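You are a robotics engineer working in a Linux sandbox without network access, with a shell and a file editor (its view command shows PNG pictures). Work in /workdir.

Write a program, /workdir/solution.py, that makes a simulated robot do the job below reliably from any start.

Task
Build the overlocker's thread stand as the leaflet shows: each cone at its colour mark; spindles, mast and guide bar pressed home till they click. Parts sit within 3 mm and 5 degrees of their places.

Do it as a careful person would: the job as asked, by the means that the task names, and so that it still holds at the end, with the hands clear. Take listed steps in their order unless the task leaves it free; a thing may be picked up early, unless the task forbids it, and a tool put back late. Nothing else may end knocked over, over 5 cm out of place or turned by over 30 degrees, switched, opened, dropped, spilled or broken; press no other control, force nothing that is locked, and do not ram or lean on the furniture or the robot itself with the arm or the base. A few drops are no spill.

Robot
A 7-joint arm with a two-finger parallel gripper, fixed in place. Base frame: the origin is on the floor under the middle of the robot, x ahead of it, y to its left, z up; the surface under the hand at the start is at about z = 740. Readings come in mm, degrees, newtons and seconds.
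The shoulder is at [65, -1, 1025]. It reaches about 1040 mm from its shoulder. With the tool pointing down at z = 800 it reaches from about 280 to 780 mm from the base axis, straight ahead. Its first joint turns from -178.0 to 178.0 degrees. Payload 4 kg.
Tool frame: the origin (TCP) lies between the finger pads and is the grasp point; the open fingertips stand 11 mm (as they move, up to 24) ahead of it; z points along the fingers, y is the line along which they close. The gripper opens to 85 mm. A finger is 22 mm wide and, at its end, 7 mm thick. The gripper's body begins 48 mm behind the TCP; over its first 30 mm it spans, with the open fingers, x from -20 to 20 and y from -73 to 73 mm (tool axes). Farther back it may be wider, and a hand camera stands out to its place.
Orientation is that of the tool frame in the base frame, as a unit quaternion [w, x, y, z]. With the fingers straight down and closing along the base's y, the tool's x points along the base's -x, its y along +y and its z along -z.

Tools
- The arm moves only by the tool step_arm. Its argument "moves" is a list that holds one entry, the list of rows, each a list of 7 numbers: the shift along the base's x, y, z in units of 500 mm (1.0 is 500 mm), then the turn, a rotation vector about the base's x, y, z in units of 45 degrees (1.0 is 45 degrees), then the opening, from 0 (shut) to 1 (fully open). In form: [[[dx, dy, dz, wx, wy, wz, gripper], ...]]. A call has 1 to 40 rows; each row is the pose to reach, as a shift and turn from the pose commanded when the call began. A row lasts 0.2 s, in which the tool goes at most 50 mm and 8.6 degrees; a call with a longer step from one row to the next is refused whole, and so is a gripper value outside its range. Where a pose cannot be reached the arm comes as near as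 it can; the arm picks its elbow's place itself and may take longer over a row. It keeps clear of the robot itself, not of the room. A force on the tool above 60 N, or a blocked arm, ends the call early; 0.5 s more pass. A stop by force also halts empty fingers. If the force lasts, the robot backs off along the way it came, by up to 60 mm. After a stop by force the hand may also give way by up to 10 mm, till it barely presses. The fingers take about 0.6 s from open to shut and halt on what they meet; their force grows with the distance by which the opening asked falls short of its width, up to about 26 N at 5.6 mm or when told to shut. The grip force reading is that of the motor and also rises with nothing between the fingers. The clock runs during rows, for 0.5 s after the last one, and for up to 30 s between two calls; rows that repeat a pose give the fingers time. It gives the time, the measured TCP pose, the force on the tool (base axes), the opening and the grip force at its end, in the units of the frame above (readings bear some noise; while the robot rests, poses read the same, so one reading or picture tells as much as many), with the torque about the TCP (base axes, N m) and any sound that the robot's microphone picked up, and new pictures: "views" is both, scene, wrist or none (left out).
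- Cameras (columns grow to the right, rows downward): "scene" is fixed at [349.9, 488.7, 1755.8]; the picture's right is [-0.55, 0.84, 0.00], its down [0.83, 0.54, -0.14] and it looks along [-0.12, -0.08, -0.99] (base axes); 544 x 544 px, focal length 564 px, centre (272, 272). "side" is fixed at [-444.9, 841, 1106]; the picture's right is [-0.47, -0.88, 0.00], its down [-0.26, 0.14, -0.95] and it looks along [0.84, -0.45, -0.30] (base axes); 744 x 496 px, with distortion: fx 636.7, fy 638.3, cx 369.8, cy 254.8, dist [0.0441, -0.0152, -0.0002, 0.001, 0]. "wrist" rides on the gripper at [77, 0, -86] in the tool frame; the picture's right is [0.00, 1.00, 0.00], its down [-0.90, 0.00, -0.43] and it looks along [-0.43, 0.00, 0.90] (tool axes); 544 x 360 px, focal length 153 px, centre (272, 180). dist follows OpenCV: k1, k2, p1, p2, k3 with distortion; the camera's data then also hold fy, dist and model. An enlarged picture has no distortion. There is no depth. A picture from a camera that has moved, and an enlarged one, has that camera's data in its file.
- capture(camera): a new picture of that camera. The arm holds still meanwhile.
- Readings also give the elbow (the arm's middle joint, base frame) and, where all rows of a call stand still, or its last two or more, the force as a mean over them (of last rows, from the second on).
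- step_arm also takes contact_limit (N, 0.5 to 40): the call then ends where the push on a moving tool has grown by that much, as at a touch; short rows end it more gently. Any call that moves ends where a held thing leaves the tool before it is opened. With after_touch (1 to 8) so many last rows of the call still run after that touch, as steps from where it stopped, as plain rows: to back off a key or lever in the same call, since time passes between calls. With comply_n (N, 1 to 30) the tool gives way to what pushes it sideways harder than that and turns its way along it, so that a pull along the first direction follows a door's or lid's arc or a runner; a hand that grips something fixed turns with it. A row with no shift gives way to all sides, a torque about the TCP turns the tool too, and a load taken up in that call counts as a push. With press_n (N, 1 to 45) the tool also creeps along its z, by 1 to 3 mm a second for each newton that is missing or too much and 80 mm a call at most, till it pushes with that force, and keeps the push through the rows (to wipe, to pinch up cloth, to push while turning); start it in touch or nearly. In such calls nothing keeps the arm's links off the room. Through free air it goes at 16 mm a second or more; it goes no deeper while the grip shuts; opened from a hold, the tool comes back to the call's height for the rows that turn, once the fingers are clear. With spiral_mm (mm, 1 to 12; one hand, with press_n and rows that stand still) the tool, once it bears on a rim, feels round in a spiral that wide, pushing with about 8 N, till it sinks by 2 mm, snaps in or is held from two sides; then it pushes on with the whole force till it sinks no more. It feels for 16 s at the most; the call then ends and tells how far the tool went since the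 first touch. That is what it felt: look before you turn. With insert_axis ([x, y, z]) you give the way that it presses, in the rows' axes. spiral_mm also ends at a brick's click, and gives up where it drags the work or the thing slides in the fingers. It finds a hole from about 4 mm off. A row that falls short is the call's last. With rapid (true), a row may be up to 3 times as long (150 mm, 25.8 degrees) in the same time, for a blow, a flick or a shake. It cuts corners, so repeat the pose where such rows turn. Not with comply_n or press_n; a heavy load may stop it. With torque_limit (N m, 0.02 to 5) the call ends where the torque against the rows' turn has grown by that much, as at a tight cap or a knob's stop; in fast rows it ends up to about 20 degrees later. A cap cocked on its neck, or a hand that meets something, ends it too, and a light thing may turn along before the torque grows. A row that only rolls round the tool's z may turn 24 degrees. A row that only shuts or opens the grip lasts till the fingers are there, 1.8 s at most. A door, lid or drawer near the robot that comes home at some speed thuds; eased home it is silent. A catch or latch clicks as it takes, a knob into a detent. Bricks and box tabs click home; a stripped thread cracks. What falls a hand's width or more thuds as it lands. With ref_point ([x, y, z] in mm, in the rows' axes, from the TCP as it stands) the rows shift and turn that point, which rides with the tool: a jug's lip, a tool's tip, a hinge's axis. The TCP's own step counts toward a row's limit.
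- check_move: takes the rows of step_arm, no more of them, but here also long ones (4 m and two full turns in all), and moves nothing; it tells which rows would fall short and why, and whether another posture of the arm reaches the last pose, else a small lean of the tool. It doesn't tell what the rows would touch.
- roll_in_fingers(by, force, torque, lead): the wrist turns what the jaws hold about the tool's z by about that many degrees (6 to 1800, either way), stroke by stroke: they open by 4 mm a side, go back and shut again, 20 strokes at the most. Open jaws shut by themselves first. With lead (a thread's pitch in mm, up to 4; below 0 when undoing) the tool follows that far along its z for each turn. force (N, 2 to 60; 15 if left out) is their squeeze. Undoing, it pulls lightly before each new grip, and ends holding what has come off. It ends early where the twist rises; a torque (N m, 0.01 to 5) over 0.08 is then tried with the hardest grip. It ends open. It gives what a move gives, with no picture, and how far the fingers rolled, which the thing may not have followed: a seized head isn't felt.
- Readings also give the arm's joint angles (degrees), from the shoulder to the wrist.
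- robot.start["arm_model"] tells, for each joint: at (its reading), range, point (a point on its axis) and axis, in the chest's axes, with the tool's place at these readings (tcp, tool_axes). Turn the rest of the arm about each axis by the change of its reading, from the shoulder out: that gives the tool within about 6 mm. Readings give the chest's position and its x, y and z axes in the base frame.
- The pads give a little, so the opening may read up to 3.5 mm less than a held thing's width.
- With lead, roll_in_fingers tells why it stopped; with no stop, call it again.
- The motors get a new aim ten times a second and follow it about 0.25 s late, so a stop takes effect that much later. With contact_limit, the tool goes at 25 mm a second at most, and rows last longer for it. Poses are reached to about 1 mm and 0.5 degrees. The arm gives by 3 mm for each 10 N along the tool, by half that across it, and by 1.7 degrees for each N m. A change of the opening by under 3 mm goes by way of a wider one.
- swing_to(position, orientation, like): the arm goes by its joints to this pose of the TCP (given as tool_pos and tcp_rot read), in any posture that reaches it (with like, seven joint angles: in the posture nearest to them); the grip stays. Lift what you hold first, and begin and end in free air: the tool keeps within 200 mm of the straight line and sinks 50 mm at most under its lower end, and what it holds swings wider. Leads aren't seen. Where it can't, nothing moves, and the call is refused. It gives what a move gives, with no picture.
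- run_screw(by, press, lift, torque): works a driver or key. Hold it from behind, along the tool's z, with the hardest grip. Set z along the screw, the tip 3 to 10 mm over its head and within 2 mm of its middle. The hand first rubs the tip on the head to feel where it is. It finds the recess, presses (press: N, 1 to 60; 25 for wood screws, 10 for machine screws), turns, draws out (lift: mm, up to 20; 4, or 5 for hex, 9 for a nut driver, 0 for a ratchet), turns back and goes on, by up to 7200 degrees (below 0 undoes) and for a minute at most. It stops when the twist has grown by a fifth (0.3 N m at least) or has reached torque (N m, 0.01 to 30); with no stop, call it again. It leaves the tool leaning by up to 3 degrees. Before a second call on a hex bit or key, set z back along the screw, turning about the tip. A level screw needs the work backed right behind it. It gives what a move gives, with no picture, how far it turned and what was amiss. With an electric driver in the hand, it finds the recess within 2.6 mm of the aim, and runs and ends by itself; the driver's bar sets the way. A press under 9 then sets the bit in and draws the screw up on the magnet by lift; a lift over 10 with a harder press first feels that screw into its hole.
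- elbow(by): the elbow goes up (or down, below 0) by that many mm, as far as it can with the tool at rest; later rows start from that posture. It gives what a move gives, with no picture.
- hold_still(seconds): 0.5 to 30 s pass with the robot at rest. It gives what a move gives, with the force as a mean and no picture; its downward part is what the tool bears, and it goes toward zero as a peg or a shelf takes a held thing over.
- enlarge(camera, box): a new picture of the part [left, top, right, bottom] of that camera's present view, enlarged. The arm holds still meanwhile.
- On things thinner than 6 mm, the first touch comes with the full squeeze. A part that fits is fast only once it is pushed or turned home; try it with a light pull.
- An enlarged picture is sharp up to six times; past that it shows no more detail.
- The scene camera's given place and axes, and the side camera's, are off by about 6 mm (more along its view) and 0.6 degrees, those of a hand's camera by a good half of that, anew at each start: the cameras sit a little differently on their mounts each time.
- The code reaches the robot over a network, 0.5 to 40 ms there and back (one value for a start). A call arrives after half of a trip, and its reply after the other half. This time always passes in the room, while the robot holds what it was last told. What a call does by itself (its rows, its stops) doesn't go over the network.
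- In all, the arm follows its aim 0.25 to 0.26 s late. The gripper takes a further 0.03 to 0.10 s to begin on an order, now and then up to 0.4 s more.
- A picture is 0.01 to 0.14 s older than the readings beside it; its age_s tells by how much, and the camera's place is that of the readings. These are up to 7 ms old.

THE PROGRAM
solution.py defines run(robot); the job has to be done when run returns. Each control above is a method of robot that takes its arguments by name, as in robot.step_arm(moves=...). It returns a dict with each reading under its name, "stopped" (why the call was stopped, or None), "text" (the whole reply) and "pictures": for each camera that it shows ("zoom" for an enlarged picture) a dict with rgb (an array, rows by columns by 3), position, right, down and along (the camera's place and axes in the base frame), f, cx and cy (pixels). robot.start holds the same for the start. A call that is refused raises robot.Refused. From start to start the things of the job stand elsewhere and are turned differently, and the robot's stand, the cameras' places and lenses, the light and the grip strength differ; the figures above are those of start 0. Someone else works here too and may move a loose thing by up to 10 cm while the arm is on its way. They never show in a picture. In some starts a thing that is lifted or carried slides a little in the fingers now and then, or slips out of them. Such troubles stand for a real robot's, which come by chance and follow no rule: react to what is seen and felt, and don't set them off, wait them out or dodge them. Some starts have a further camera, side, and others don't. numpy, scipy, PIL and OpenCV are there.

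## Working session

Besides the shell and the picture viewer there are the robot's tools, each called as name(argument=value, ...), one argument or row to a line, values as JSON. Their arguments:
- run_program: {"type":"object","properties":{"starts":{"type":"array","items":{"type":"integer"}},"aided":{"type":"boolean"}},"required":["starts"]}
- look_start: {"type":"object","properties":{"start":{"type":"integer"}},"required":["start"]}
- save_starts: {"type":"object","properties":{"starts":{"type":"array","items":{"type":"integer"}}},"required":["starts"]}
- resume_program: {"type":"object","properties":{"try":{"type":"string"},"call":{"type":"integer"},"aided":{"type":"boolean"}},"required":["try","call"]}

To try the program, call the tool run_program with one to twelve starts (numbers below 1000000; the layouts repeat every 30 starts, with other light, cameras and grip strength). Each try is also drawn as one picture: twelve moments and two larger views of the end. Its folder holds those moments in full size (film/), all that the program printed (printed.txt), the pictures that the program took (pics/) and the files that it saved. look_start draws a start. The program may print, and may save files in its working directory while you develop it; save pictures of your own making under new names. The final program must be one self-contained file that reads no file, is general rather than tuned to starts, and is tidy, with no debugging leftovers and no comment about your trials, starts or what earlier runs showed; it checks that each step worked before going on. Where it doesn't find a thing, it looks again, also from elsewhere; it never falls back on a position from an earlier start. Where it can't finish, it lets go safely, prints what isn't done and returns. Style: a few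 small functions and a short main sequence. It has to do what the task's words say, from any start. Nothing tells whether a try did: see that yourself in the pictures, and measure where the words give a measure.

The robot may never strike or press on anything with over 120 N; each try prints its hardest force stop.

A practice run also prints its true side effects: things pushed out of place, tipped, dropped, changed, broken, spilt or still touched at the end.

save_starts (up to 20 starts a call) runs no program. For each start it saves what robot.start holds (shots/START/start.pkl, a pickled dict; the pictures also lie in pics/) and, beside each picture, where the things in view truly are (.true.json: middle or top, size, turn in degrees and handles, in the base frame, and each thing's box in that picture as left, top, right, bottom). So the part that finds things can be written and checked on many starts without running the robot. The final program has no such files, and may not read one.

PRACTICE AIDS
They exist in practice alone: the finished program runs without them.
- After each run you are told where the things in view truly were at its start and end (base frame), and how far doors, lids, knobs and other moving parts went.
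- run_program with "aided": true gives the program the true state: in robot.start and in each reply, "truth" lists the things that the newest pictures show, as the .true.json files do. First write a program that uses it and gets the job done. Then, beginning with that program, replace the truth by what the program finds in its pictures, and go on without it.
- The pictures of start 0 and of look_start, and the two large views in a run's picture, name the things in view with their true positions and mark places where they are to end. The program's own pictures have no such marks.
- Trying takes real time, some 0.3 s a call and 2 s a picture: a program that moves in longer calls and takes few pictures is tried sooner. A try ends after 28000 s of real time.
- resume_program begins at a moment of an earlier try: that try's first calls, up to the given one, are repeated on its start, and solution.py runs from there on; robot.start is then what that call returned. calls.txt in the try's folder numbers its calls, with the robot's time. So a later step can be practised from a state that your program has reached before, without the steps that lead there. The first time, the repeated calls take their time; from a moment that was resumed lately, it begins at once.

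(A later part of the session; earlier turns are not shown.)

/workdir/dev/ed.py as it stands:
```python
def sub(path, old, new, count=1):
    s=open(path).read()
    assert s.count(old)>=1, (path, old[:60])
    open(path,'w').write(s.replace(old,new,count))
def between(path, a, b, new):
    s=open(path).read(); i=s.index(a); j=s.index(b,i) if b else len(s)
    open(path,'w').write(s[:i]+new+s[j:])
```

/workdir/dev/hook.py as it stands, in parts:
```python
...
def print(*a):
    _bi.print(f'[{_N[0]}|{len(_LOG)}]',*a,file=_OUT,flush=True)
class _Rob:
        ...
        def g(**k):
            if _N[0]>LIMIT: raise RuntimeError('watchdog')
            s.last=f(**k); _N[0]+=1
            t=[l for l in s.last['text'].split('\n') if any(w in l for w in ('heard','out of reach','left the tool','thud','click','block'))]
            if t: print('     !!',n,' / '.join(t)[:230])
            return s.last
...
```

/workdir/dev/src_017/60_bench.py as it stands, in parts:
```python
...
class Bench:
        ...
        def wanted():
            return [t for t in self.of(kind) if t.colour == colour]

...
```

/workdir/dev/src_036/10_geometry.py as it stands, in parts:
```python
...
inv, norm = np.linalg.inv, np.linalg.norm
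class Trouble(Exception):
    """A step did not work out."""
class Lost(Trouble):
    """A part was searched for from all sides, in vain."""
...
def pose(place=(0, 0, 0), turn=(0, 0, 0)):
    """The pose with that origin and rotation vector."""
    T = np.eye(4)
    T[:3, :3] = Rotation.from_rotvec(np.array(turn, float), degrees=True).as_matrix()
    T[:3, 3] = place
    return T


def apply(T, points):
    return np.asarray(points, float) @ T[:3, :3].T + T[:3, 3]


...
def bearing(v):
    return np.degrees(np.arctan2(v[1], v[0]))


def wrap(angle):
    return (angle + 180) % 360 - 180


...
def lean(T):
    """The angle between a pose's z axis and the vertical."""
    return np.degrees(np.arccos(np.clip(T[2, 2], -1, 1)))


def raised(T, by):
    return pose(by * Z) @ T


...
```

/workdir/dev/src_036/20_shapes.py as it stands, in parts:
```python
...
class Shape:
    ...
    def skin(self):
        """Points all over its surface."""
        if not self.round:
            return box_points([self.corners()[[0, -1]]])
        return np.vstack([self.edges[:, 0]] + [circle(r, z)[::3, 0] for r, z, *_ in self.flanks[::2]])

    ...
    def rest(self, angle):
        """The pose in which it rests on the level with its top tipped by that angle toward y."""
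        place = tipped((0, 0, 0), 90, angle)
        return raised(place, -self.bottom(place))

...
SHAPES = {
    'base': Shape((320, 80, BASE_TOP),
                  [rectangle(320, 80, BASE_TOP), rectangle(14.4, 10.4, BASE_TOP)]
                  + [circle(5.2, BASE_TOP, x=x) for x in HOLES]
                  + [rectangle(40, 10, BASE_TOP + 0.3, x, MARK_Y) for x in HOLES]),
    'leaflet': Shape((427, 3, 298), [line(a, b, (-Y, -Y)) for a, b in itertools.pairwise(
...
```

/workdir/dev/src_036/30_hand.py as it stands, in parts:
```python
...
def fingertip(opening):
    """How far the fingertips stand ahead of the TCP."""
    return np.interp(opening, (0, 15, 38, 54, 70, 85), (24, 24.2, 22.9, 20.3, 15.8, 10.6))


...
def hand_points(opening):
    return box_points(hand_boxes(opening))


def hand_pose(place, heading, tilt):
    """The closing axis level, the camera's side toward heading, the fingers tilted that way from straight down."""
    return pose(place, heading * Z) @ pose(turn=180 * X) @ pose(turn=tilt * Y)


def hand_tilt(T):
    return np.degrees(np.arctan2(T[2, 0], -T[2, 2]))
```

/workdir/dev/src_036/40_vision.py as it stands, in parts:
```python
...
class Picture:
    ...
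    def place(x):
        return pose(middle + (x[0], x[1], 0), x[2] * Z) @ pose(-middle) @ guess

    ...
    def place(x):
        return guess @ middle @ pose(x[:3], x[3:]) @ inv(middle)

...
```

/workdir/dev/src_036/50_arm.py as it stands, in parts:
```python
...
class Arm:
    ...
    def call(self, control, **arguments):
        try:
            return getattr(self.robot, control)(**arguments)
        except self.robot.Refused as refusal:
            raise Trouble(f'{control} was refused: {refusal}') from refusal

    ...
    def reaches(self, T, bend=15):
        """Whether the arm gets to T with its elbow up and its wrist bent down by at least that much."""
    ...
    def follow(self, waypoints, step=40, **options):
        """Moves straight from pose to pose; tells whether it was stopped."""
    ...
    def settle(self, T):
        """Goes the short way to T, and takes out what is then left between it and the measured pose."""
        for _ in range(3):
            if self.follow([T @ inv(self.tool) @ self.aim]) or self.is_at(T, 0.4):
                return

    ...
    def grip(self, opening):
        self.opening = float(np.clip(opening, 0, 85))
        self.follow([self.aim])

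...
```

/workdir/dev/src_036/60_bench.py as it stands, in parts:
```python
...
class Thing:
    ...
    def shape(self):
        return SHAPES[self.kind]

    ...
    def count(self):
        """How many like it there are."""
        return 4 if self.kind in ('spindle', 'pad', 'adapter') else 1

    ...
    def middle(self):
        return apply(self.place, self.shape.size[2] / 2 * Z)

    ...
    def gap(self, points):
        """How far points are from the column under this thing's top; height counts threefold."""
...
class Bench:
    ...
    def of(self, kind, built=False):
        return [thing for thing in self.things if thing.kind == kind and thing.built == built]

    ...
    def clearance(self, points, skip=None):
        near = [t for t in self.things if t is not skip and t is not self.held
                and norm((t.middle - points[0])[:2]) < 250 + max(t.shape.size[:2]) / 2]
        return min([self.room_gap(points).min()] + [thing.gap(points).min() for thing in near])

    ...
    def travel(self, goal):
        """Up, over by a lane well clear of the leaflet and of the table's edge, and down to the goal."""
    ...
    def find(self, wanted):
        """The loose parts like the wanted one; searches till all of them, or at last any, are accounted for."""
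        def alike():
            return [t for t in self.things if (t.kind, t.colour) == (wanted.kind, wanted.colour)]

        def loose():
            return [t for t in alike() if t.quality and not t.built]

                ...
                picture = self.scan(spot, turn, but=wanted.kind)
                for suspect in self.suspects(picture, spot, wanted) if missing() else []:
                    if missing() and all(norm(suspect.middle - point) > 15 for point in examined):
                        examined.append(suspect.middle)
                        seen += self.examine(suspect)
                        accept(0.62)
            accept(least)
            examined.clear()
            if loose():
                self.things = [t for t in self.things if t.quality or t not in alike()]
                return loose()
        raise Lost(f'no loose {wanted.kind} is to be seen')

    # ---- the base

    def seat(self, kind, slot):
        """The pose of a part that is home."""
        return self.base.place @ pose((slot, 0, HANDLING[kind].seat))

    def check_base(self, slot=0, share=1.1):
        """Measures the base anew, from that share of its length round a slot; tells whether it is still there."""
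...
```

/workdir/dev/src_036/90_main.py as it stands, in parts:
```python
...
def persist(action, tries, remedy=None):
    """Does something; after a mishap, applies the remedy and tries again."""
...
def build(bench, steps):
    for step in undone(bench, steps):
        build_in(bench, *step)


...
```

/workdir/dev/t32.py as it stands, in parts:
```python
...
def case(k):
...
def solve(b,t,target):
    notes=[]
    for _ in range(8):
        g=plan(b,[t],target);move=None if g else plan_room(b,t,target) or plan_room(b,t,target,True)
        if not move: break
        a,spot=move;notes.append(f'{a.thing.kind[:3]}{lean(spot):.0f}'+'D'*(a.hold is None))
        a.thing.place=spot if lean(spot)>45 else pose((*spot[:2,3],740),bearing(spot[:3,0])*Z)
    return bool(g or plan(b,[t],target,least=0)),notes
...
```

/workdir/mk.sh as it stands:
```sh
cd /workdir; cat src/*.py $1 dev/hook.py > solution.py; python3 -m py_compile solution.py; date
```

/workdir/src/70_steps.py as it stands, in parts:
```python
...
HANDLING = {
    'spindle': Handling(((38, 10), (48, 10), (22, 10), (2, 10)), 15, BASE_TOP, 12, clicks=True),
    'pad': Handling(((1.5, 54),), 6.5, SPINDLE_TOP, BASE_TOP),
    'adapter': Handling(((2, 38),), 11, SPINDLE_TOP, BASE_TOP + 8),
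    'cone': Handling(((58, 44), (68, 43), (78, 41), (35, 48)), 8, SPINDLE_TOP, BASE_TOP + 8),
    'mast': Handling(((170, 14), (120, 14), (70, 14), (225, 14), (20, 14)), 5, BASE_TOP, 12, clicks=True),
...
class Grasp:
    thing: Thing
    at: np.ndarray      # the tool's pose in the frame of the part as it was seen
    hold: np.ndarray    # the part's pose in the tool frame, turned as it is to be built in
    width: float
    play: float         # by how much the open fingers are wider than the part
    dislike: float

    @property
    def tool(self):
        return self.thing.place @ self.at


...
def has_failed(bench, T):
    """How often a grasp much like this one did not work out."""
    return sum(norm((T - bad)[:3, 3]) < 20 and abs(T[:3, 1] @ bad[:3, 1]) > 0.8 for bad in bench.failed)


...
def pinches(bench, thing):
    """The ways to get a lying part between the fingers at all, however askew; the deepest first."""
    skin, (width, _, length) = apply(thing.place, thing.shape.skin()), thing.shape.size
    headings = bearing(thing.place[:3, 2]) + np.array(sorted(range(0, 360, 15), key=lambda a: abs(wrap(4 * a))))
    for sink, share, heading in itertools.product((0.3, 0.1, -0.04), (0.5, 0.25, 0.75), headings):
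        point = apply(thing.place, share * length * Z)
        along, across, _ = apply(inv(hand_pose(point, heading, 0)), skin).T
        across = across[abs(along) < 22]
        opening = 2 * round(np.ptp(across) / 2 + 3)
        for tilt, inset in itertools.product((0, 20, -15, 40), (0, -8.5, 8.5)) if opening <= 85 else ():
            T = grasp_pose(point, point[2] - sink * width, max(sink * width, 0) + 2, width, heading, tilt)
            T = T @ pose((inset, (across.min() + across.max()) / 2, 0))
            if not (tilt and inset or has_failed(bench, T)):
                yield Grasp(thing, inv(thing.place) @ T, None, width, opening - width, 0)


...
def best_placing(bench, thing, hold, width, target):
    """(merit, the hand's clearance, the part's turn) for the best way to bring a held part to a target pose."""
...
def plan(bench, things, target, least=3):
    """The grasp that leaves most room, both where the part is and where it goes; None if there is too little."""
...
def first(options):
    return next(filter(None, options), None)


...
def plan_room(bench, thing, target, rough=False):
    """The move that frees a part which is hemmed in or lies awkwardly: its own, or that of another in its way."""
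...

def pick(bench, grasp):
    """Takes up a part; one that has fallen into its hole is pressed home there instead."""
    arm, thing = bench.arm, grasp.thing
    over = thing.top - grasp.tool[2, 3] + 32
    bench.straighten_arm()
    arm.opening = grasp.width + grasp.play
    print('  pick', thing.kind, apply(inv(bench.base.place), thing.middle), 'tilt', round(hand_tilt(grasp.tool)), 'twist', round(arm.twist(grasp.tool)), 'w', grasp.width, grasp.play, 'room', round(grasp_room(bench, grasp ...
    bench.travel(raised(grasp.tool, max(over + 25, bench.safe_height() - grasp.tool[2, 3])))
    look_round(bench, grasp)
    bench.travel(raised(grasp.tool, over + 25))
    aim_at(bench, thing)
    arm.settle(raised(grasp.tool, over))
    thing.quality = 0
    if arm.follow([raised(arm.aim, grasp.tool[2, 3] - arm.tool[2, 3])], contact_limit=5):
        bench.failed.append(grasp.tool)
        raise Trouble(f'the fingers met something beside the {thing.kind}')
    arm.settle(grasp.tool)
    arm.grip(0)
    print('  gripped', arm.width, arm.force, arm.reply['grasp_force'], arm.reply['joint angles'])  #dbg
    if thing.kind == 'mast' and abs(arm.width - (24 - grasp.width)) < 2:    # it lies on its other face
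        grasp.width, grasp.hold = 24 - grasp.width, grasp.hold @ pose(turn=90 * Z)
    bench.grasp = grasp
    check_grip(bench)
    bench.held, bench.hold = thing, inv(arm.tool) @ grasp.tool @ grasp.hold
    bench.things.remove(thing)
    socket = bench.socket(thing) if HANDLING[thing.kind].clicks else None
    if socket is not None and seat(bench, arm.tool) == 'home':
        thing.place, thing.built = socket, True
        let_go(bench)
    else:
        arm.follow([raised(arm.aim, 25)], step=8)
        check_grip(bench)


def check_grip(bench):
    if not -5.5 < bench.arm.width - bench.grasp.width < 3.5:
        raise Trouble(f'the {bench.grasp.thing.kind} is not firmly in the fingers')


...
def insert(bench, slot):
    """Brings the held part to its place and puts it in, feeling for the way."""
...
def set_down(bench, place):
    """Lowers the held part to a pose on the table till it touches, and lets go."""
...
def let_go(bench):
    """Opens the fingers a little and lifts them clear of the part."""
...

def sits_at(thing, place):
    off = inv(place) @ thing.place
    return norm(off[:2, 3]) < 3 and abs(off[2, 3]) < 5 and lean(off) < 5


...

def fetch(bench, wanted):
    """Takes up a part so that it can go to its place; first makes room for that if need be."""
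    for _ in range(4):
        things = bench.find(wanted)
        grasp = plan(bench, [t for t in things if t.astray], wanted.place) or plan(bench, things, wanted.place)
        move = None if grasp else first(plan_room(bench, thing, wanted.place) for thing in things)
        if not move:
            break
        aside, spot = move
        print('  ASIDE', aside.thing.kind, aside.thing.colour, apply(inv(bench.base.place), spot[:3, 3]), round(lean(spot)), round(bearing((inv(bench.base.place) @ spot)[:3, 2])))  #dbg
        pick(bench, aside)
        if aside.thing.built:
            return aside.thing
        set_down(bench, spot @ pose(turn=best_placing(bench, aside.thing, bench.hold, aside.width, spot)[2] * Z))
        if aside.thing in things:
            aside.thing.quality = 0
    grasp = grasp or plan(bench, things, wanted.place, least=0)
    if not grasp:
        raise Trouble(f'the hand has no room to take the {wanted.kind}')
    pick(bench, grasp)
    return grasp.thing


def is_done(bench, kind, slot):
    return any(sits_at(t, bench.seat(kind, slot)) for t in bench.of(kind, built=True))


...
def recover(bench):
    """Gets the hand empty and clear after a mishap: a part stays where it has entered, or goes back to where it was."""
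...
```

```bash
cd /workdir; cat > /tmp/p1.py <<'EOF'
import sys; sys.path.insert(0,'dev')
from ed import *
S='src/70_steps.py'; B='src/60_bench.py'
sub(S,"""    dislike: float

    @property""","""    dislike: float
    firm: bool = True   # good enough to lift the part by

    @property""")
sub(S,"yield Grasp(thing, inv(thing.place) @ T, None, width, opening - width, 0)",
      "yield Grasp(thing, inv(thing.place) @ T, inv(T) @ thing.place, width, opening - width, 0, firm=False)")
sub(S,'''def pick(bench, grasp):
    """Takes up a part; one that has fallen into its hole is pressed home there instead."""
''','''def close_on(bench, grasp):
    """Comes down on a part, looking on the way whether it is still there, and shuts the fingers."""
''')
sub(S,'''    arm.settle(grasp.tool)
    arm.grip(0)
    print('  gripped', arm.width, arm.force, arm.reply['grasp_force'], arm.reply['joint angles'])  #dbg
''','''    arm.settle(grasp.tool)
    bench.grasp = grasp
    arm.grip(0)
    print('  gripped', arm.width, arm.force, arm.reply['grasp_force'], arm.reply['joint angles'])  #dbg


def pick(bench, grasp):
    """Takes up a part; one that has fallen into its hole is pressed home there instead."""
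    arm, thing = bench.arm, grasp.thing
    close_on(bench, grasp)
''')
sub(S,'''    bench.grasp = grasp
    check_grip(bench)
''','''    check_grip(bench)
''')
sub(S,'''def sits_at(thing, place):''','''def drag(bench, pinch, place):
    """Slides a lying part over the table toward a place, as far as it goes freely."""
    arm, thing = bench.arm, pinch.thing
    close_on(bench, pinch)
    bench.failed.append(pinch.tool)
    bench.hold = inv(arm.tool) @ thing.place
    arm.follow([pose((place - thing.place)[:3, 3] * (1, 1, 0) + Z) @ arm.aim], step=5, contact_limit=5)
    print('  dragged', apply(inv(bench.base.place), arm.tool[:3, 3]), arm.width, arm.force, arm.reply['stopped'])  #dbg
    bench.things.remove(thing)
    bench.held, thing.place = thing, arm.tool @ bench.hold
    let_go(bench)


def sits_at(thing, place):''')
between(S,'def fetch(bench, wanted):','def is_done(', '''def choose_move(bench, things, target):
    """The most careful next grasp toward getting one of these parts, and the spot where it puts a part aside, if any."""
    grasp = plan(bench, [t for t in things if t.astray], target) or plan(bench, things, target)
    move = (grasp, None) if grasp else first(plan_room(bench, thing, target) for thing in things)
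    if not move:
        grasp = plan(bench, things, target, least=0)
        if not grasp or has_failed(bench, grasp.tool):
            move = first(plan_room(bench, thing, target, rough=True) for thing in things)
    return move or (grasp, None)


def fetch(bench, wanted):
    """Takes up a part so that it can go to its place; first makes room for that if need be."""
    for _ in range(9):
        bench.find_strays()
        things = bench.find(wanted)
        grasp, spot = choose_move(bench, things, wanted.place)
        if not grasp:
            break
        thing = grasp.thing
        if spot is not None: print('  ASIDE' if grasp.firm else '  DRAG', thing.kind, thing.colour, apply(inv(bench.base.place), spot[:3, 3]), round(lean(spot)), round(bearing((inv(bench.base.place) @ spot)[:3, 2])))  #dbg
        if grasp.firm:
            pick(bench, grasp)
            if spot is None or thing.built:
                return thing
            set_down(bench, spot @ pose(turn=best_placing(bench, thing, bench.hold, grasp.width, spot)[2] * Z))
        else:
            drag(bench, grasp, spot)
        if thing in things:
            thing.quality = 0
    raise Trouble(f'the hand has no room to take the {wanted.kind}')


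''')
sub(B,'''            if loose():
                self.things = [t for t in self.things if t.quality or t not in alike()]
                return loose()
        raise Lost(f'no loose {wanted.kind} is to be seen')
''','''            self.things = [t for t in self.things if t.quality or t not in alike()]
            if loose():
                return loose()
        raise Lost(f'no loose {wanted.kind} is to be seen')

    def find_strays(self):
        """Searches for every part that is not where it was, so that the hand does not run into it."""
        while stray := first(t for t in self.things if t.kind in HANDLING and not t.quality):
            with contextlib.suppress(Lost):
                self.find(stray)
''')
EOF
python3 /tmp/p1.py; sed -i "s/'D'\*(a.hold is None)/'D'*(not a.firm)/" dev/t32.py; sh final.sh /tmp/f.py; cat dev/e9.py; cat dev/off.py; grep -n "" dev/e8.py | head -40
```

```text
    """The most careful next grasp toward getting one of these parts, and the spot where it puts a part aside, if any."""
1736 /tmp/f.py
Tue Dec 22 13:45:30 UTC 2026
def run(robot):
    arm=Arm(robot);base=spot_base(arm);T=hand_pose(apply(base,(0,-200,280)),bearing(base[:3,1]),20)
    print('start',arm.reply['tool_pos'],arm.reply['joint angles'],'goal',T[:3,3],arm.twist(T))
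    arm.swing(T);print(arm.reply['text']);print(arm.reply['joint angles'])
    arm.swing(T);print(arm.reply['text']);print(arm.reply['joint angles'])
from env import *
class R: pass
COL={'red':0,'black':1,'white':2,'yellow':3}
def truths(i):
    t={}
    for c in ['scene','wrist','side']:
        try:
            for x in json.load(open(f'/workdir/shots/{i}/pics/000_{c}.true.json'))['things']: t[(x['name'],tuple(x['centre']))]=x
        except FileNotFoundError: pass
    return list(t.values())
def layout(i):
    r=R();r.start=pickle.load(open(f'/workdir/shots/{i}/start.pkl','rb'));b=Bench(Arm(r));t=truths(i)
    x=[x for x in t if 'base' in x['name']][0]
    b.base=Thing('base',pose([*x['centre'][:2],740],x['yaw']*Z),built=True);b.things=[b.base]
    yaw=-45 if x['yaw']>-67 else -90
    sp=np.array([s['centre'] for s in t if s['name']=='spindle']);F=pose(turn=yaw*Z);l=apply(inv(F),sp)
    c=apply(F,(l.min(0)+l.max(0))/2);blk=pose([*c[:2],740],yaw*Z)
    b.room=blk@pose((-240,239,0));b.things.append(Thing('block',blk))
    b.things+=[Thing('spindle',blk@pose((u,v,4))) for u,v in BLOCK_HOLES]
    for x in t:
        k=x['name'].split()[-1]
        if k in('pad','adapter','cone'): b.things.append(Thing(k,pose([*x['centre'][:2],740]),colour=COL.get(x['name'].split()[0])))
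    b.things.append(Thing('mast',b.room@pose((-125,-292,0),-90*Z)@SHAPES['mast'].rest(90)))
    b.things.append(Thing('bar',b.room@pose((0,-239,0))))
    return b
def where(b,t): return tuple(int(v) for v in apply(inv(b.room),t.middle)[:2].round())
def measured(run):
    D=load(run);L=[l for l in D['log'] if l['tag']=='look_round'] or D['log'][-1:]
    b=bench_of(L[0]);r=R();r.start=D['start'];b.arm=Arm(r);return b
def simulate(b,kinds=('pad','adapter','cone'),log=None):
    """plans the whole job; returns notes"""
    notes=[]
    if 'spindle' not in kinds: b.things=[t for t in b.things if t.kind!='spindle']+[Thing('spindle',b.seat('spindle',x),built=True) for x in HOLES]
    way={t.colour:norm(t.middle-apply(b.base.place,-100*Y)) for t in b.of('cone')}
    steps=[(k,s,m if k=='cone' else None) for k in kinds for m,s in enumerate(HOLES if k not in('mast','bar') else (0,))]
    for kind,slot,col in sorted(steps,key=lambda s:(list(HANDLING).index(s[0]),way.get(s[2],0))):
        target=b.seat(kind,slot)
        for _ in range(4):
            things=[t for t in b.of(kind) if t.colour==col]
            g=plan(b,things,target);move=None if g else first(plan_room(b,t,target) for t in things)
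            if not move: break
            a,spot=move;w=where(b,a.thing)
            if log: log(b,a,spot,None)
            a.thing.place=spot;notes.append(f'aside {a.thing.kind}{w}->{where(b,a.thing)}')
        g=g or plan(b,things,target,least=0)
        if not g: return notes+[f'FAIL {kind} {[where(b,t) for t in things]}']
        room=grasp_room(b,g)
        if hand_tilt(g.tool)>41 or room<3: notes.append(f'{kind}{where(b,g.thing)} tilt {hand_tilt(g.tool):.0f} tw {b.arm.twist(g.tool):.0f} room {room:.1f}')
        if log: log(b,g,target,slot)
        g.thing.place,g.thing.built=target,True
    return notes
1:LIMIT=900
2:def prepare(b,left):
3:    global insert
4:    arm=b.arm;rng=np.random.default_rng(int(abs(b.base.place[0,3])*10)+SEED);armed=[0];call=arm.call
5:    def dropping(control,**k):
6:        if control=='step_arm' and armed[0] and b.held and len(k['moves'][0])>7 and 'contact_limit' not in k and foot_height(b)>15:
7:            rows=k['moves'][0];r=int(rng.integers(len(rows)//3,len(rows)-1));armed[0]-=1
8:            if armed[0]==0:
9:                k['moves']=[rows[:r]+[[*row[:6],min(1,(arm.width+10)/85)] for row in rows[r:r+2]]]
10:                call(control,**k);rep=dict(call(control,moves=[[[0,0,0,0,0,0,min(1,(arm.width+10)/85)]]*2+[[0]*7]*6],views='wrist'));rep['stopped']='emulated';print('DROP',b.held.kind,r,len(rows),apply(inv(b.base.place),rep['tool_pos']))
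11:                return rep
12:        return call(control,**k)
13:    arm.call=dropping
14:    for i,step in enumerate(left):
15:        armed[0]=int(rng.choice([1,1,1,2])) if i in DROPS else 0
16:        persist(lambda:build_in(b,*step),6,lambda:recover(b))
17:    return []
18:SEED=3;DROPS=(16,17)
```

```bash
cd /workdir; python3 - <<'EOF'
import sys; sys.path.insert(0,'dev')
from ed import *
sub('src/70_steps.py','"""The most careful next grasp toward getting one of these parts, and the spot where it puts a part aside, if any."""','"""The most careful next grasp toward getting one of these parts, and where it puts a part aside, if it does."""')
EOF
cat > dev/t34.py <<'EOF'
import sys
seed,kinds,secs=sys.argv[1:4];sys.argv=['',seed,kinds,secs]
from t32 import *
# which cases need a drag, and with what pinch
for k in itertools.count(seed):
    if time.time()>end: break
    i,b,t,target=case(k)
    if b.base.gap(apply(t.place,t.shape.skin())*(1,1,0)+750*Z).min()>6: continue
    t0=time.time();g,spot=choose_move(b,[t],target)
    l=inv(b.base.place)@t.place
    what='none' if not g else 'direct' if spot is None else 'carry '+g.thing.kind if g.firm else f'DRAG open {g.width+g.play:.0f} skew {wrap(2*(bearing(g.tool[:3,1])-90-bearing(t.place[:3,2])))/2:.0f} tilt {hand_tilt(g.tool):.0f} tip {apply(g.tool,(0,0,fingertip(g.width)))[2]-t.middle[2]:.1f} shift {(spot-t.place)[:3,3]@b.base.place[:3,:2]}'
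    print(k,'L',i,t.kind,apply(inv(b.base.place),t.middle)[:2].round(),round(bearing(l[:3,2])),what,round(time.time()-t0),flush=True)
EOF
cd dev; nproc; (timeout 250 python3 t34.py 0 adapter,cone 200 > /tmp/a.txt &  timeout 250 python3 t34.py 1000 spindle 200 > /tmp/b.txt; wait); grep -c . /tmp/a.txt /tmp/b.txt; grep -hE 'DRAG|none' /tmp/a.txt /tmp/b.txt
```

```text
2
/tmp/a.txt:76
/tmp/b.txt:24
1 L 11 cone [ 97. -68.] 10 DRAG open 78 skew 30 tilt 20 tip 0.4 shift [-41.68 -43.16] 6
3 L 19 cone [101. -65.] 6 DRAG open 64 skew 15 tilt 0 tip 2.1 shift [-42.43 -42.43] 9
4 L 17 adapter [-181.  -30.] -36 DRAG open 48 skew -90 tilt -0 tip -11.4 shift [ 17.54 -57.38] 5
24 L 9 adapter [122. -62.] 48 DRAG open 46 skew 15 tilt -0 tip -11.4 shift [-16.54 -57.68] 5
27 L 0 cone [-65. -67.] -3 DRAG open 70 skew -30 tilt 20 tip 4.0 shift [ 42.43 -42.43] 6
29 L 22 cone [192.  12.] 83 DRAG open 70 skew -30 tilt -15 tip -14.6 shift [ 41.68 -43.16] 2
86 L 22 adapter [-27. -66.] 131 DRAG open 44 skew 0 tilt 0 tip -11.4 shift [ 41.68 -43.16] 5
120 L 7 adapter [112. -62.] 143 DRAG open 50 skew -75 tilt -0 tip -11.4 shift [-40.92 -43.88] 5
136 L 23 adapter [146. -60.] 149 DRAG open 50 skew -75 tilt -0 tip -11.4 shift [ -4.88 -14.18] 5
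155 L 2 cone [-76. -70.] 165 DRAG open 78 skew -30 tilt 20 tip -1.4 shift [ 53.93 -26.3 ] 6
167 L 18 cone [126. -63.] 176 DRAG open 78 skew -30 tilt 20 tip -10.0 shift [  1.05 -29.98] 7
179 L 23 cone [182. -42.] 78 DRAG open 78 skew 30 tilt 0 tip -15.6 shift [28.37 -9.77] 1
190 L 7 adapter [-183.   -2.] 104 DRAG open 52 skew 60 tilt -15 tip -8.6 shift [-13.5  -58.46] 1
200 L 0 adapter [ 25. -62.] 130 DRAG open 46 skew -15 tilt -0 tip -11.4 shift [-42.43 -42.43] 5
203 L 7 cone [-200.  -43.] -22 DRAG open 56 skew 0 tilt -15 tip -10.9 shift [ 17.54 -57.38] 1
241 L 10 cone [-52. -71.] 165 DRAG open 78 skew -30 tilt -15 tip -2.4 shift [ 43.88 -40.92] 6
260 L 22 adapter [-27. -66.] -54 DRAG open 44 skew 0 tilt -0 tip -11.4 shift [ 41.68 -43.16] 5
288 L 5 adapter [-96. -65.] -58 DRAG open 44 skew 0 tilt 0 tip -11.4 shift [ 41.68 -43.16] 4
315 L 15 cone [-107.  -63.] 4 DRAG open 78 skew 30 tilt 20 tip 0.4 shift [ 42.43 -42.43] 3
316 L 0 adapter [171.  67.] 42 DRAG open 50 skew 30 tilt -15 tip -6.2 shift [ 10.61 -10.61] 2
329 L 16 cone [ 84. -71.] -175 DRAG open 78 skew 30 tilt 20 tip -1.4 shift [-41.68 -43.16] 8
387 L 8 cone [-22. -70.] -6 DRAG open 78 skew -30 tilt 20 tip -1.4 shift [ 40.15 -44.59] 9
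1019 L 8 spindle [176.  12.] 75 none 52
1060 L 2 spindle [-120.  -51.] -172 DRAG open 80 skew 75 tilt 0 tip -3.0 shift [13.48 -6.58] 11
1064 L 19 spindle [ 55. -51.] 172 DRAG open 80 skew 90 tilt 0 tip -3.0 shift [-42.43 -42.43] 13
1099 L 5 spindle [ 46. -52.] 168 DRAG open 80 skew -75 tilt 0 tip -3.0 shift [-43.16 -41.68] 12
1137 L 20 spindle [-101.   57.] 161 DRAG open 80 skew -75 tilt -15 tip -0.2 shift [14.49  3.88] 8
1154 L 3 spindle [-126.   47.] 178 none 52
1156 L 6 spindle [ 82. -52.] -170 DRAG open 80 skew 75 tilt 0 tip -3.0 shift [  7.26 -29.11] 12
1163 L 15 spindle [-188.   67.] 152 DRAG open 62 skew -60 tilt -15 tip 1.8 shift [-14.49  -3.88] 6
1185 L 17 spindle [-193.   38.] 11 DRAG open 52 skew 45 tilt 40 tip 4.1 shift [-10.97  10.23] 6
```

```bash
cd /workdir; cat > dev/e14.py <<'EOF'
# lays parts down and pushes them against the base, then goes on with the job
LIMIT=1200
def shove(b,kind,colour,x,az):
    arm=b.arm;ts=[t for t in b.of(kind) if t.colour==colour and t.quality]
    ang={'spindle':90,'adapter':106,'cone':94}[kind];sh=SHAPES[kind]
    for h,dx,flip,gap in itertools.product((0,8),(0,-40,40,-80,80,-120,120,-160,160),(0,180),(16,28)):
        if abs(x+dx)>125: continue
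        T=pose(turn=(az+flip-90)*Z)@sh.rest(ang);p=apply(T,sh.skin())
        T=pose((x+dx-p[:,0].mean(),-40-gap-p[:,1].max(),0))@T;p=apply(T,sh.skin());T=b.base.place@T
        o=22 if kind=='adapter' else 50
        P=b.base.place@hand_pose((x+dx,p[:,1].min()-15,(3 if kind=='spindle' else 12)+fingertip(o)),90,0)
        for t in ts:
            if b.clearance(apply(raised(T,2),sh.skin()),t)>3 and b.clearance(apply(P,hand_points(o)),t)>2 and arm.reaches(P):
                g=plan(b,[t],raised(T,h))
                if g: break
        else: continue
        break
    else: return print('DROP none',kind)
    pick(b,g);set_down(b,raised(T,h)@pose(turn=best_placing(b,t,b.hold,g.width,raised(T,h))[2]*Z))
    arm.opening=o;b.travel(raised(P,70));arm.follow([P],contact_limit=4)
    arm.follow([pose(b.base.place[:3,1]*(gap+4+4*(kind=='adapter')))@arm.aim],step=2,contact_limit=2)
    arm.follow([pose(b.base.place[:3,1]*-1)@arm.aim,raised(pose(b.base.place[:3,1]*-1)@arm.aim,90)],step=8)
    t.quality,t.astray=0,True
    rep=arm.call('capture',camera='wrist')
    print('DROP laid',kind,x+dx,az+flip,[(apply(inv(b.base.place),u['centre']).round(),u['tilt']) for u in rep.get('truth') or [] if u['tilt']>30])
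def prepare(b,left):
    rng=np.random.default_rng(int(abs(b.base.place[0,3])*10)+1)
    for i,step in enumerate(left):
        if i in DROPS:
            try: shove(b,step[0],step[2],rng.uniform(-120,120),rng.choice(DROPS[i]))
            except Trouble as e: print('DROP failed',e);recover(b)
        persist(lambda:build(b,left[:i+1]),8,lambda:recover(b))
    return []
DROPS={3:(8,-8,12),10:(48,131,143),11:(-54,150,30),14:(5,-5),15:(175,185,165)}
EOF
sh mk.sh dev/e14.py
```

```text
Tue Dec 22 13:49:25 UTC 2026
```

run_program(
  starts=[11,19],
  aided=true,
)

```text
start 11: the program ran to its end; ended at 1272 s after 711 calls; force stops 0; side effects: none; picture: runs/037_start11/film.png
truly, at the start (base frame, mm): thread stand base middle [309.0, 566.0, 752.0], turned -46.0 degrees; felt pad middle [-49.0, 629.0, 744.0], turned -80.0 degrees; cone adapter middle [172.0, 552.0, 757.0], turned 170.0 degrees; yellow thread cone middle [438.0, 341.0, 794.0], turned 145.0 degrees; felt pad middle [17.0, 548.0, 744.0], turned 138.0 degrees; cone adapter middle [237.0, 503.0, 757.0], turned 129.0 degrees; red thread cone middle [102.0, 783.0, 794.0], turned 167.0 degrees; felt pad middle [38.0, 725.0, 744.0], turned -115.0 degrees; cone adapter middle [479.0, 402.0, 757.0], turned 100.0 degrees; black thread cone middle [185.0, 814.0, 794.0], turned 34.0 degrees; felt pad middle [93.0, 652.0, 744.0], turned -11.0 degrees; cone adapter middle [582.0, 382.0, 757.0], turned -12.0 degrees; white thread cone middle [338.0, 392.0, 794.0], turned 126.0 degrees; spindle middle [344.0, 258.0, 781.0], turned 135.0 degrees; spindle middle [378.0, 292.0, 781.0], turned 135.0 degrees; spindle middle [378.0, 224.0, 781.0], turned 135.0 degrees
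truly, at the end (base frame, mm): thread stand base middle [309.0, 566.0, 752.0], turned -46.0 degrees; felt pad middle [344.0, 530.0, 768.0], turned -152.0 degrees; cone adapter middle [274.0, 602.0, 789.0], turned 136.0 degrees; yellow thread cone middle [222.0, 653.0, 826.0], turned 147.0 degrees; felt pad middle [396.0, 478.0, 768.0], turned 130.0 degrees; cone adapter middle [223.0, 654.0, 789.0], turned 104.0 degrees; red thread cone middle [275.0, 602.0, 826.0], turned 165.0 degrees; felt pad middle [223.0, 656.0, 768.0], turned -178.0 degrees; cone adapter middle [396.0, 477.0, 789.0], turned -110.0 degrees; black thread cone middle [344.0, 531.0, 826.0], turned 56.0 degrees; felt pad middle [275.0, 603.0, 768.0], turned -9.0 degrees; cone adapter middle [344.0, 530.0, 789.0], turned -4.0 degrees; white thread cone middle [395.0, 477.0, 826.0], turned 115.0 degrees; spindle middle [223.0, 655.0, 789.0], turned 137.0 degrees; spindle middle [274.0, 602.0, 789.0], turned 136.0 degrees; spindle middle [344.0, 530.0, 789.0], turned 144.0 degrees

start 19: the program ran to its end; ended at 1202 s after 689 calls; force stops 0; side effects: none; picture: runs/037_start19/film.png
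truly, at the start (base frame, mm): thread stand base middle [372.0, 518.0, 752.0], turned -45.0 degrees; felt pad middle [17.0, 600.0, 744.0], turned -109.0 degrees; cone adapter middle [242.0, 809.0, 757.0], turned -18.0 degrees; yellow thread cone middle [516.0, 260.0, 794.0], turned 158.0 degrees; felt pad middle [100.0, 500.0, 744.0], turned 138.0 degrees; cone adapter middle [455.0, 318.0, 757.0], turned -110.0 degrees; red thread cone middle [143.0, 736.0, 794.0], turned 33.0 degrees; felt pad middle [99.0, 657.0, 744.0], turned 149.0 degrees; cone adapter middle [347.0, 183.0, 757.0], turned 5.0 degrees; black thread cone middle [209.0, 668.0, 794.0], turned 142.0 degrees; felt pad middle [149.0, 567.0, 744.0], turned 161.0 degrees; cone adapter middle [295.0, 417.0, 757.0], turned 142.0 degrees; white thread cone middle [636.0, 400.0, 794.0], turned -84.0 degrees; spindle middle [380.0, 223.0, 781.0], turned 135.0 degrees; spindle middle [414.0, 257.0, 781.0], turned 135.0 degrees; spindle middle [414.0, 189.0, 781.0], turned 135.0 degrees
truly, at the end (base frame, mm): thread stand base middle [372.0, 518.0, 752.0], turned -45.0 degrees; felt pad middle [336.0, 553.0, 768.0], turned -129.0 degrees; cone adapter middle [459.0, 430.0, 789.0], turned 20.0 degrees; yellow thread cone middle [284.0, 606.0, 826.0], turned 173.0 degrees; felt pad middle [460.0, 430.0, 768.0], turned 121.0 degrees; cone adapter middle [285.0, 606.0, 789.0], turned -74.0 degrees; red thread cone middle [337.0, 553.0, 826.0], turned 170.0 degrees; felt pad middle [407.0, 483.0, 768.0], turned 92.0 degrees; cone adapter middle [407.0, 481.0, 789.0], turned -29.0 degrees; black thread cone middle [408.0, 480.0, 826.0], turned 109.0 degrees; felt pad middle [284.0, 606.0, 768.0], turned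 168.0 degrees; cone adapter middle [337.0, 553.0, 789.0], turned 155.0 degrees; white thread cone middle [460.0, 429.0, 826.0], turned -111.0 degrees; spindle middle [337.0, 553.0, 789.0], turned 145.0 degrees; spindle middle [407.0, 482.0, 789.0], turned 143.0 degrees; spindle middle [459.0, 429.0, 789.0], turned 151.0 degrees
```

```bash
cd /workdir; for r in 037_start11 037_start19; do echo == $r; grep -E 'DROP|DRAG|dragged|ASIDE|TROUBLE|SLID|built|Stopped|Error|examine' runs/$r/out.txt | sed 's/array//g; s/  */ /g' | cut -c1-170; done
```

```text
== 037_start11
[111|26] DROP none spindle
[176|39] TROUBLE the pad is no longer where it was
[186|43] examine [-236.74 -28.44 4.16] 1.3 -140 0.98 True
[317|73] DROP none adapter
[344|79] DROP none adapter
[443|103] hold [ 2.23 -0.81 -2.1 ] [-0.2 -1.13 0.12] 0.7 0.74 44.7 SLID
[456|103] DROP laid cone -113.84906757304185 -5 [(([-117., -75., 22.]), 94)]
[464|107] examine [-116.44 -74.53 22.92] 94.4 -4 0.88 True
[464|107] DRAG cone 1 [-111.97 -85.45 26.56] 94 -4
[477|109] dragged [ -28.73 -101.97 26.24] 47.1 [0.5 0.8 0.2] None
[490|113] examine [-65.37 -91.26 23.26] 94.2 -12 0.82 True
[554|122] DROP laid cone 122.07861698574915 185 [(([128., -67., 23.]), 94)]
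[562|126] examine [128.78 -67.68 22.77] 94.9 -177 0.83 True
[562|126] DRAG cone 2 [ 168.05 -123.52 26.56] 94 -178
[578|128] dragged [ 148.69 -128.41 30.74] 59.7 [-0.7 0.3 -0.6] None
[594|132] examine [ 110.21 -124.23 22.77] 94.7 176 0.81 True
[666|147] TROUBLE the fingers are empty
[678|151] examine [ 32.03 -166.54 10.33] 1.9 -89 0.73 True
[709|161] The thread stand is built.
== 037_start19
[117|28] DROP none spindle
[230|53] TROUBLE the pad is no longer where it was
[242|57] examine [-253.92 -199.2 3.62] 0.3 175 0.98 True
[323|75] DROP none adapter
[350|81] DROP none adapter
[350|81] ASIDE cone 1 [-264.5 -222.43 0. ] 0 -45
[477|106] hold [ 2.19 -1.51 -1.49] [-0.04 0.49 0.05] 0.74 0.78 41.6 SLID
[491|106] DROP laid cone 91.44830859348619 -5 [(([ 89., -71., 22.]), 94)]
[499|110] examine [ 89.11 -71.81 22.7 ] 95.3 -5 0.73 True
[499|110] DRAG cone 1 [ 14.31 -88.47 26.56] 94 -5
[512|112] dragged [ 79.77 -92.23 43.38] 45.7 [-2.4 -2.1 2.1] stopped in row 6: the force on the tool changed by as much as was asked; the commanded pose now lies on the r
[525|116] examine [ 65.81 -85.73 22.7 ] 93.1 -26 0.86 True
[589|125] DROP laid cone 56.04436493076889 345 [(([ 51., -89., 23.]), 94)]
[599|129] examine [ 50.53 -89.61 22.93] 96.3 -4 0.67 True
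[688|150] The thread stand is built.
```

```bash
cd /workdir; cat > dev/e14.py <<'EOF'
# lays parts down and pushes them against the base, then goes on with the job
LIMIT=1000
def shove(b,kind,colour,x,az):
    arm=b.arm;ts=[t for t in b.of(kind) if t.colour==colour and t.quality]
    ang={'spindle':80,'adapter':90,'cone':94}[kind];sh=SHAPES[kind]
    for h,dx,flip,gap in itertools.product((10,22),(0,-40,40,-80,80,-120,120,-160,160),(0,180),(20,)):
        if abs(x+dx)>125: continue
        T=pose(turn=(az+flip-90)*Z)@sh.rest(ang);p=apply(T,sh.skin())
        T=pose((x+dx-p[:,0].mean(),-40-gap-p[:,1].max(),0))@T;p=apply(T,sh.skin());T=b.base.place@T
        o=16 if kind=='adapter' else 50
        P=b.base.place@hand_pose((x+dx,p[:,1].min()-25,(3 if kind=='spindle' else 12)+fingertip(o)),90,0)
        for t in ts:
            if b.clearance(apply(raised(T,2),sh.skin()),t)>3 and b.clearance(apply(P,hand_points(o)),t)>2 and arm.reaches(P):
                g=plan(b,[t],raised(T,h))
                if g: break
        else: continue
        break
    else: return print('DROP none',kind)
    pick(b,g);G=raised(T,h)@pose(turn=best_placing(b,t,b.hold,g.width,raised(T,h))[2]*Z)
    b.travel(G@inv(b.hold));t.place=G;let_go(b);t.quality,t.astray=0,True
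    def where():
        rep=arm.call('capture',camera='wrist')
        return [(apply(inv(b.base.place),u['centre']).round(),u['tilt']) for u in rep.get('truth') or [] if u['tilt']>30]
    w=where();print('DROP at',kind,w)
    if w and w[0][0][1]<-45:
        c=w[0][0];P=b.base.place@hand_pose((c[0],c[1]-(38 if kind=='adapter' else 28),(3 if kind=='spindle' else 10)+fingertip(o)),90+(az if kind=='spindle' else 0),0)
        if b.clearance(apply(P,hand_points(o)),t)>1:
            arm.opening=o;b.travel(raised(P,70));arm.follow([P],contact_limit=4)
            by=-40-c[1]+(38-11-41 if kind=='adapter' else 28-11-15)
            arm.follow([pose(b.base.place[:3,1]*by)@arm.aim],step=2,contact_limit=2)
            arm.follow([pose(b.base.place[:3,1]*-1)@arm.aim,raised(pose(b.base.place[:3,1]*-1)@arm.aim,90)],step=8)
            print('DROP laid',kind,where())
def prepare(b,left):
    rng=np.random.default_rng(int(abs(b.base.place[0,3])*10)+1)
    for i,step in enumerate(left[:12]):
        if i in DROPS:
            try: shove(b,step[0],step[2],rng.uniform(-120,120),rng.choice(DROPS[i]))
            except Trouble as e: print('DROP failed',e);recover(b)
        persist(lambda:build(b,left[:i+1]),8,lambda:recover(b))
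    raise Lost('end of test')
DROPS={2:(8,-8,12),3:(8,-8,12),9:(48,131,143),10:(48,131,143),11:(-54,150,30)}
EOF
sh mk.sh dev/e14.py
```

```text
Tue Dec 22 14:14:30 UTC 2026
```

run_program(
  starts=[9,22,7],
  aided=true,
)

```text
start 9: the program ran to its end; ended at 829 s after 504 calls; force stops 0; side effects: none; picture: runs/038_start9/film.png
truly, at the start (base frame, mm): thread stand base middle [318.0, 547.0, 752.0], turned -44.0 degrees; felt pad middle [-20.0, 607.0, 744.0], turned 151.0 degrees; cone adapter middle [192.0, 543.0, 757.0], turned -47.0 degrees; yellow thread cone middle [456.0, 327.0, 794.0], turned -41.0 degrees; felt pad middle [26.0, 524.0, 744.0], turned 58.0 degrees; cone adapter middle [221.0, 484.0, 757.0], turned 125.0 degrees; red thread cone middle [216.0, 766.0, 794.0], turned -147.0 degrees; felt pad middle [51.0, 672.0, 744.0], turned 138.0 degrees; cone adapter middle [295.0, 453.0, 757.0], turned 143.0 degrees; black thread cone middle [135.0, 704.0, 794.0], turned -92.0 degrees; felt pad middle [107.0, 622.0, 744.0], turned 135.0 degrees; cone adapter middle [332.0, 376.0, 757.0], turned -92.0 degrees; white thread cone middle [497.0, 393.0, 794.0], turned 118.0 degrees; spindle middle [344.0, 258.0, 781.0], turned 135.0 degrees; spindle middle [378.0, 292.0, 781.0], turned 135.0 degrees; spindle middle [378.0, 224.0, 781.0], turned 135.0 degrees
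truly, at the end (base frame, mm): thread stand base middle [318.0, 547.0, 752.0], turned -44.0 degrees; felt pad middle [282.0, 582.0, 768.0], turned 129.0 degrees; cone adapter middle [229.0, 632.0, 789.0], turned -77.0 degrees; yellow thread cone middle [456.0, 327.0, 794.0], turned -41.0 degrees; felt pad middle [228.0, 634.0, 768.0], turned -5.0 degrees; cone adapter middle [355.0, 512.0, 789.0], turned 99.0 degrees; red thread cone middle [216.0, 766.0, 794.0], turned -147.0 degrees; felt pad middle [408.0, 461.0, 768.0], turned 139.0 degrees; cone adapter middle [407.0, 461.0, 789.0], turned 104.0 degrees; black thread cone middle [135.0, 704.0, 794.0], turned -92.0 degrees; felt pad middle [353.0, 513.0, 768.0], turned 80.0 degrees; cone adapter middle [281.0, 581.0, 789.0], turned -100.0 degrees; white thread cone middle [497.0, 393.0, 794.0], turned 118.0 degrees; spindle middle [229.0, 633.0, 789.0], turned 139.0 degrees; spindle middle [282.0, 582.0, 789.0], turned 138.0 degrees; spindle middle [354.0, 512.0, 789.0], turned 146.0 degrees

start 22: the program ran to its end; ended at 1147 s after 475 calls; force stops 0; side effects: none; picture: runs/038_start22/film.png
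truly, at the start (base frame, mm): thread stand base middle [387.0, 554.0, 752.0], turned -44.0 degrees; felt pad middle [36.0, 631.0, 744.0], turned 40.0 degrees; cone adapter middle [341.0, 456.0, 757.0], turned 79.0 degrees; yellow thread cone middle [521.0, 332.0, 794.0], turned 134.0 degrees; felt pad middle [103.0, 559.0, 744.0], turned -125.0 degrees; cone adapter middle [303.0, 511.0, 757.0], turned -109.0 degrees; red thread cone middle [233.0, 784.0, 794.0], turned 53.0 degrees; felt pad middle [107.0, 700.0, 744.0], turned 128.0 degrees; cone adapter middle [364.0, 287.0, 757.0], turned -128.0 degrees; black thread cone middle [218.0, 685.0, 794.0], turned 154.0 degrees; felt pad middle [152.0, 627.0, 744.0], turned 116.0 degrees; cone adapter middle [223.0, 569.0, 757.0], turned 155.0 degrees; white thread cone middle [671.0, 394.0, 794.0], turned -176.0 degrees; spindle middle [415.0, 258.0, 781.0], turned 135.0 degrees; spindle middle [449.0, 292.0, 781.0], turned 135.0 degrees; spindle middle [449.0, 224.0, 781.0], turned 135.0 degrees
truly, at the end (base frame, mm): thread stand base middle [387.0, 554.0, 752.0], turned -44.0 degrees; felt pad middle [36.0, 631.0, 744.0], turned 40.0 degrees; cone adapter middle [341.0, 456.0, 757.0], turned 79.0 degrees; yellow thread cone middle [521.0, 332.0, 794.0], turned 134.0 degrees; felt pad middle [103.0, 559.0, 744.0], turned -125.0 degrees; cone adapter middle [303.0, 511.0, 757.0], turned -109.0 degrees; red thread cone middle [233.0, 784.0, 794.0], turned 53.0 degrees; felt pad middle [107.0, 700.0, 744.0], turned 128.0 degrees; cone adapter middle [364.0, 287.0, 757.0], turned -128.0 degrees; black thread cone middle [218.0, 685.0, 794.0], turned 154.0 degrees; felt pad middle [152.0, 627.0, 744.0],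 turned 116.0 degrees; cone adapter middle [223.0, 569.0, 757.0], turned 155.0 degrees; white thread cone middle [671.0, 394.0, 794.0], turned -176.0 degrees; spindle middle [423.0, 519.0, 789.0], turned 145.0 degrees; spindle middle [298.0, 641.0, 789.0], turned 144.0 degrees; spindle middle [435.0, 437.0, 745.0], turned 54.0 degrees

start 7: the program ran to its end; ended at 1014 s after 588 calls; force stops 0; side effects: none; picture: runs/038_start7/film.png
truly, at the start (base frame, mm): thread stand base middle [449.0, 571.0, 752.0], turned -47.0 degrees; felt pad middle [87.0, 629.0, 744.0], turned 78.0 degrees; cone adapter middle [303.0, 574.0, 757.0], turned 130.0 degrees; yellow thread cone middle [595.0, 332.0, 794.0], turned -126.0 degrees; felt pad middle [174.0, 579.0, 744.0], turned 111.0 degrees; cone adapter middle [413.0, 456.0, 757.0], turned 106.0 degrees; red thread cone middle [246.0, 737.0, 794.0], turned 156.0 degrees; felt pad middle [160.0, 682.0, 744.0], turned 128.0 degrees; cone adapter middle [421.0, 252.0, 757.0], turned -10.0 degrees; black thread cone middle [319.0, 812.0, 794.0], turned -135.0 degrees; felt pad middle [250.0, 620.0, 744.0], turned 141.0 degrees; cone adapter middle [481.0, 381.0, 757.0], turned -109.0 degrees; white thread cone middle [609.0, 432.0, 794.0], turned 154.0 degrees; spindle middle [486.0, 258.0, 781.0], turned 135.0 degrees; spindle middle [520.0, 292.0, 781.0], turned 135.0 degrees; spindle middle [520.0, 224.0, 781.0], turned 135.0 degrees
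truly, at the end (base frame, mm): thread stand base middle [449.0, 571.0, 752.0], turned -47.0 degrees; felt pad middle [365.0, 663.0, 768.0], turned 19.0 degrees; cone adapter middle [533.0, 481.0, 789.0], turned 177.0 degrees; yellow thread cone middle [595.0, 332.0, 794.0], turned -126.0 degrees; felt pad middle [483.0, 535.0, 768.0], turned 60.0 degrees; cone adapter middle [365.0, 663.0, 789.0], turned 96.0 degrees; red thread cone middle [246.0, 737.0, 794.0], turned 156.0 degrees; felt pad middle [416.0, 608.0, 768.0], turned 109.0 degrees; cone adapter middle [484.0, 535.0, 789.0], turned 28.0 degrees; black thread cone middle [319.0, 812.0, 794.0], turned -135.0 degrees; felt pad middle [534.0, 480.0, 768.0], turned 50.0 degrees; cone adapter middle [415.0, 608.0, 789.0], turned -101.0 degrees; white thread cone middle [609.0, 432.0, 794.0], turned 154.0 degrees; spindle middle [365.0, 662.0, 789.0], turned 146.0 degrees; spindle middle [415.0, 608.0, 789.0], turned 145.0 degrees; spindle middle [483.0, 535.0, 789.0], turned 151.0 degrees
```

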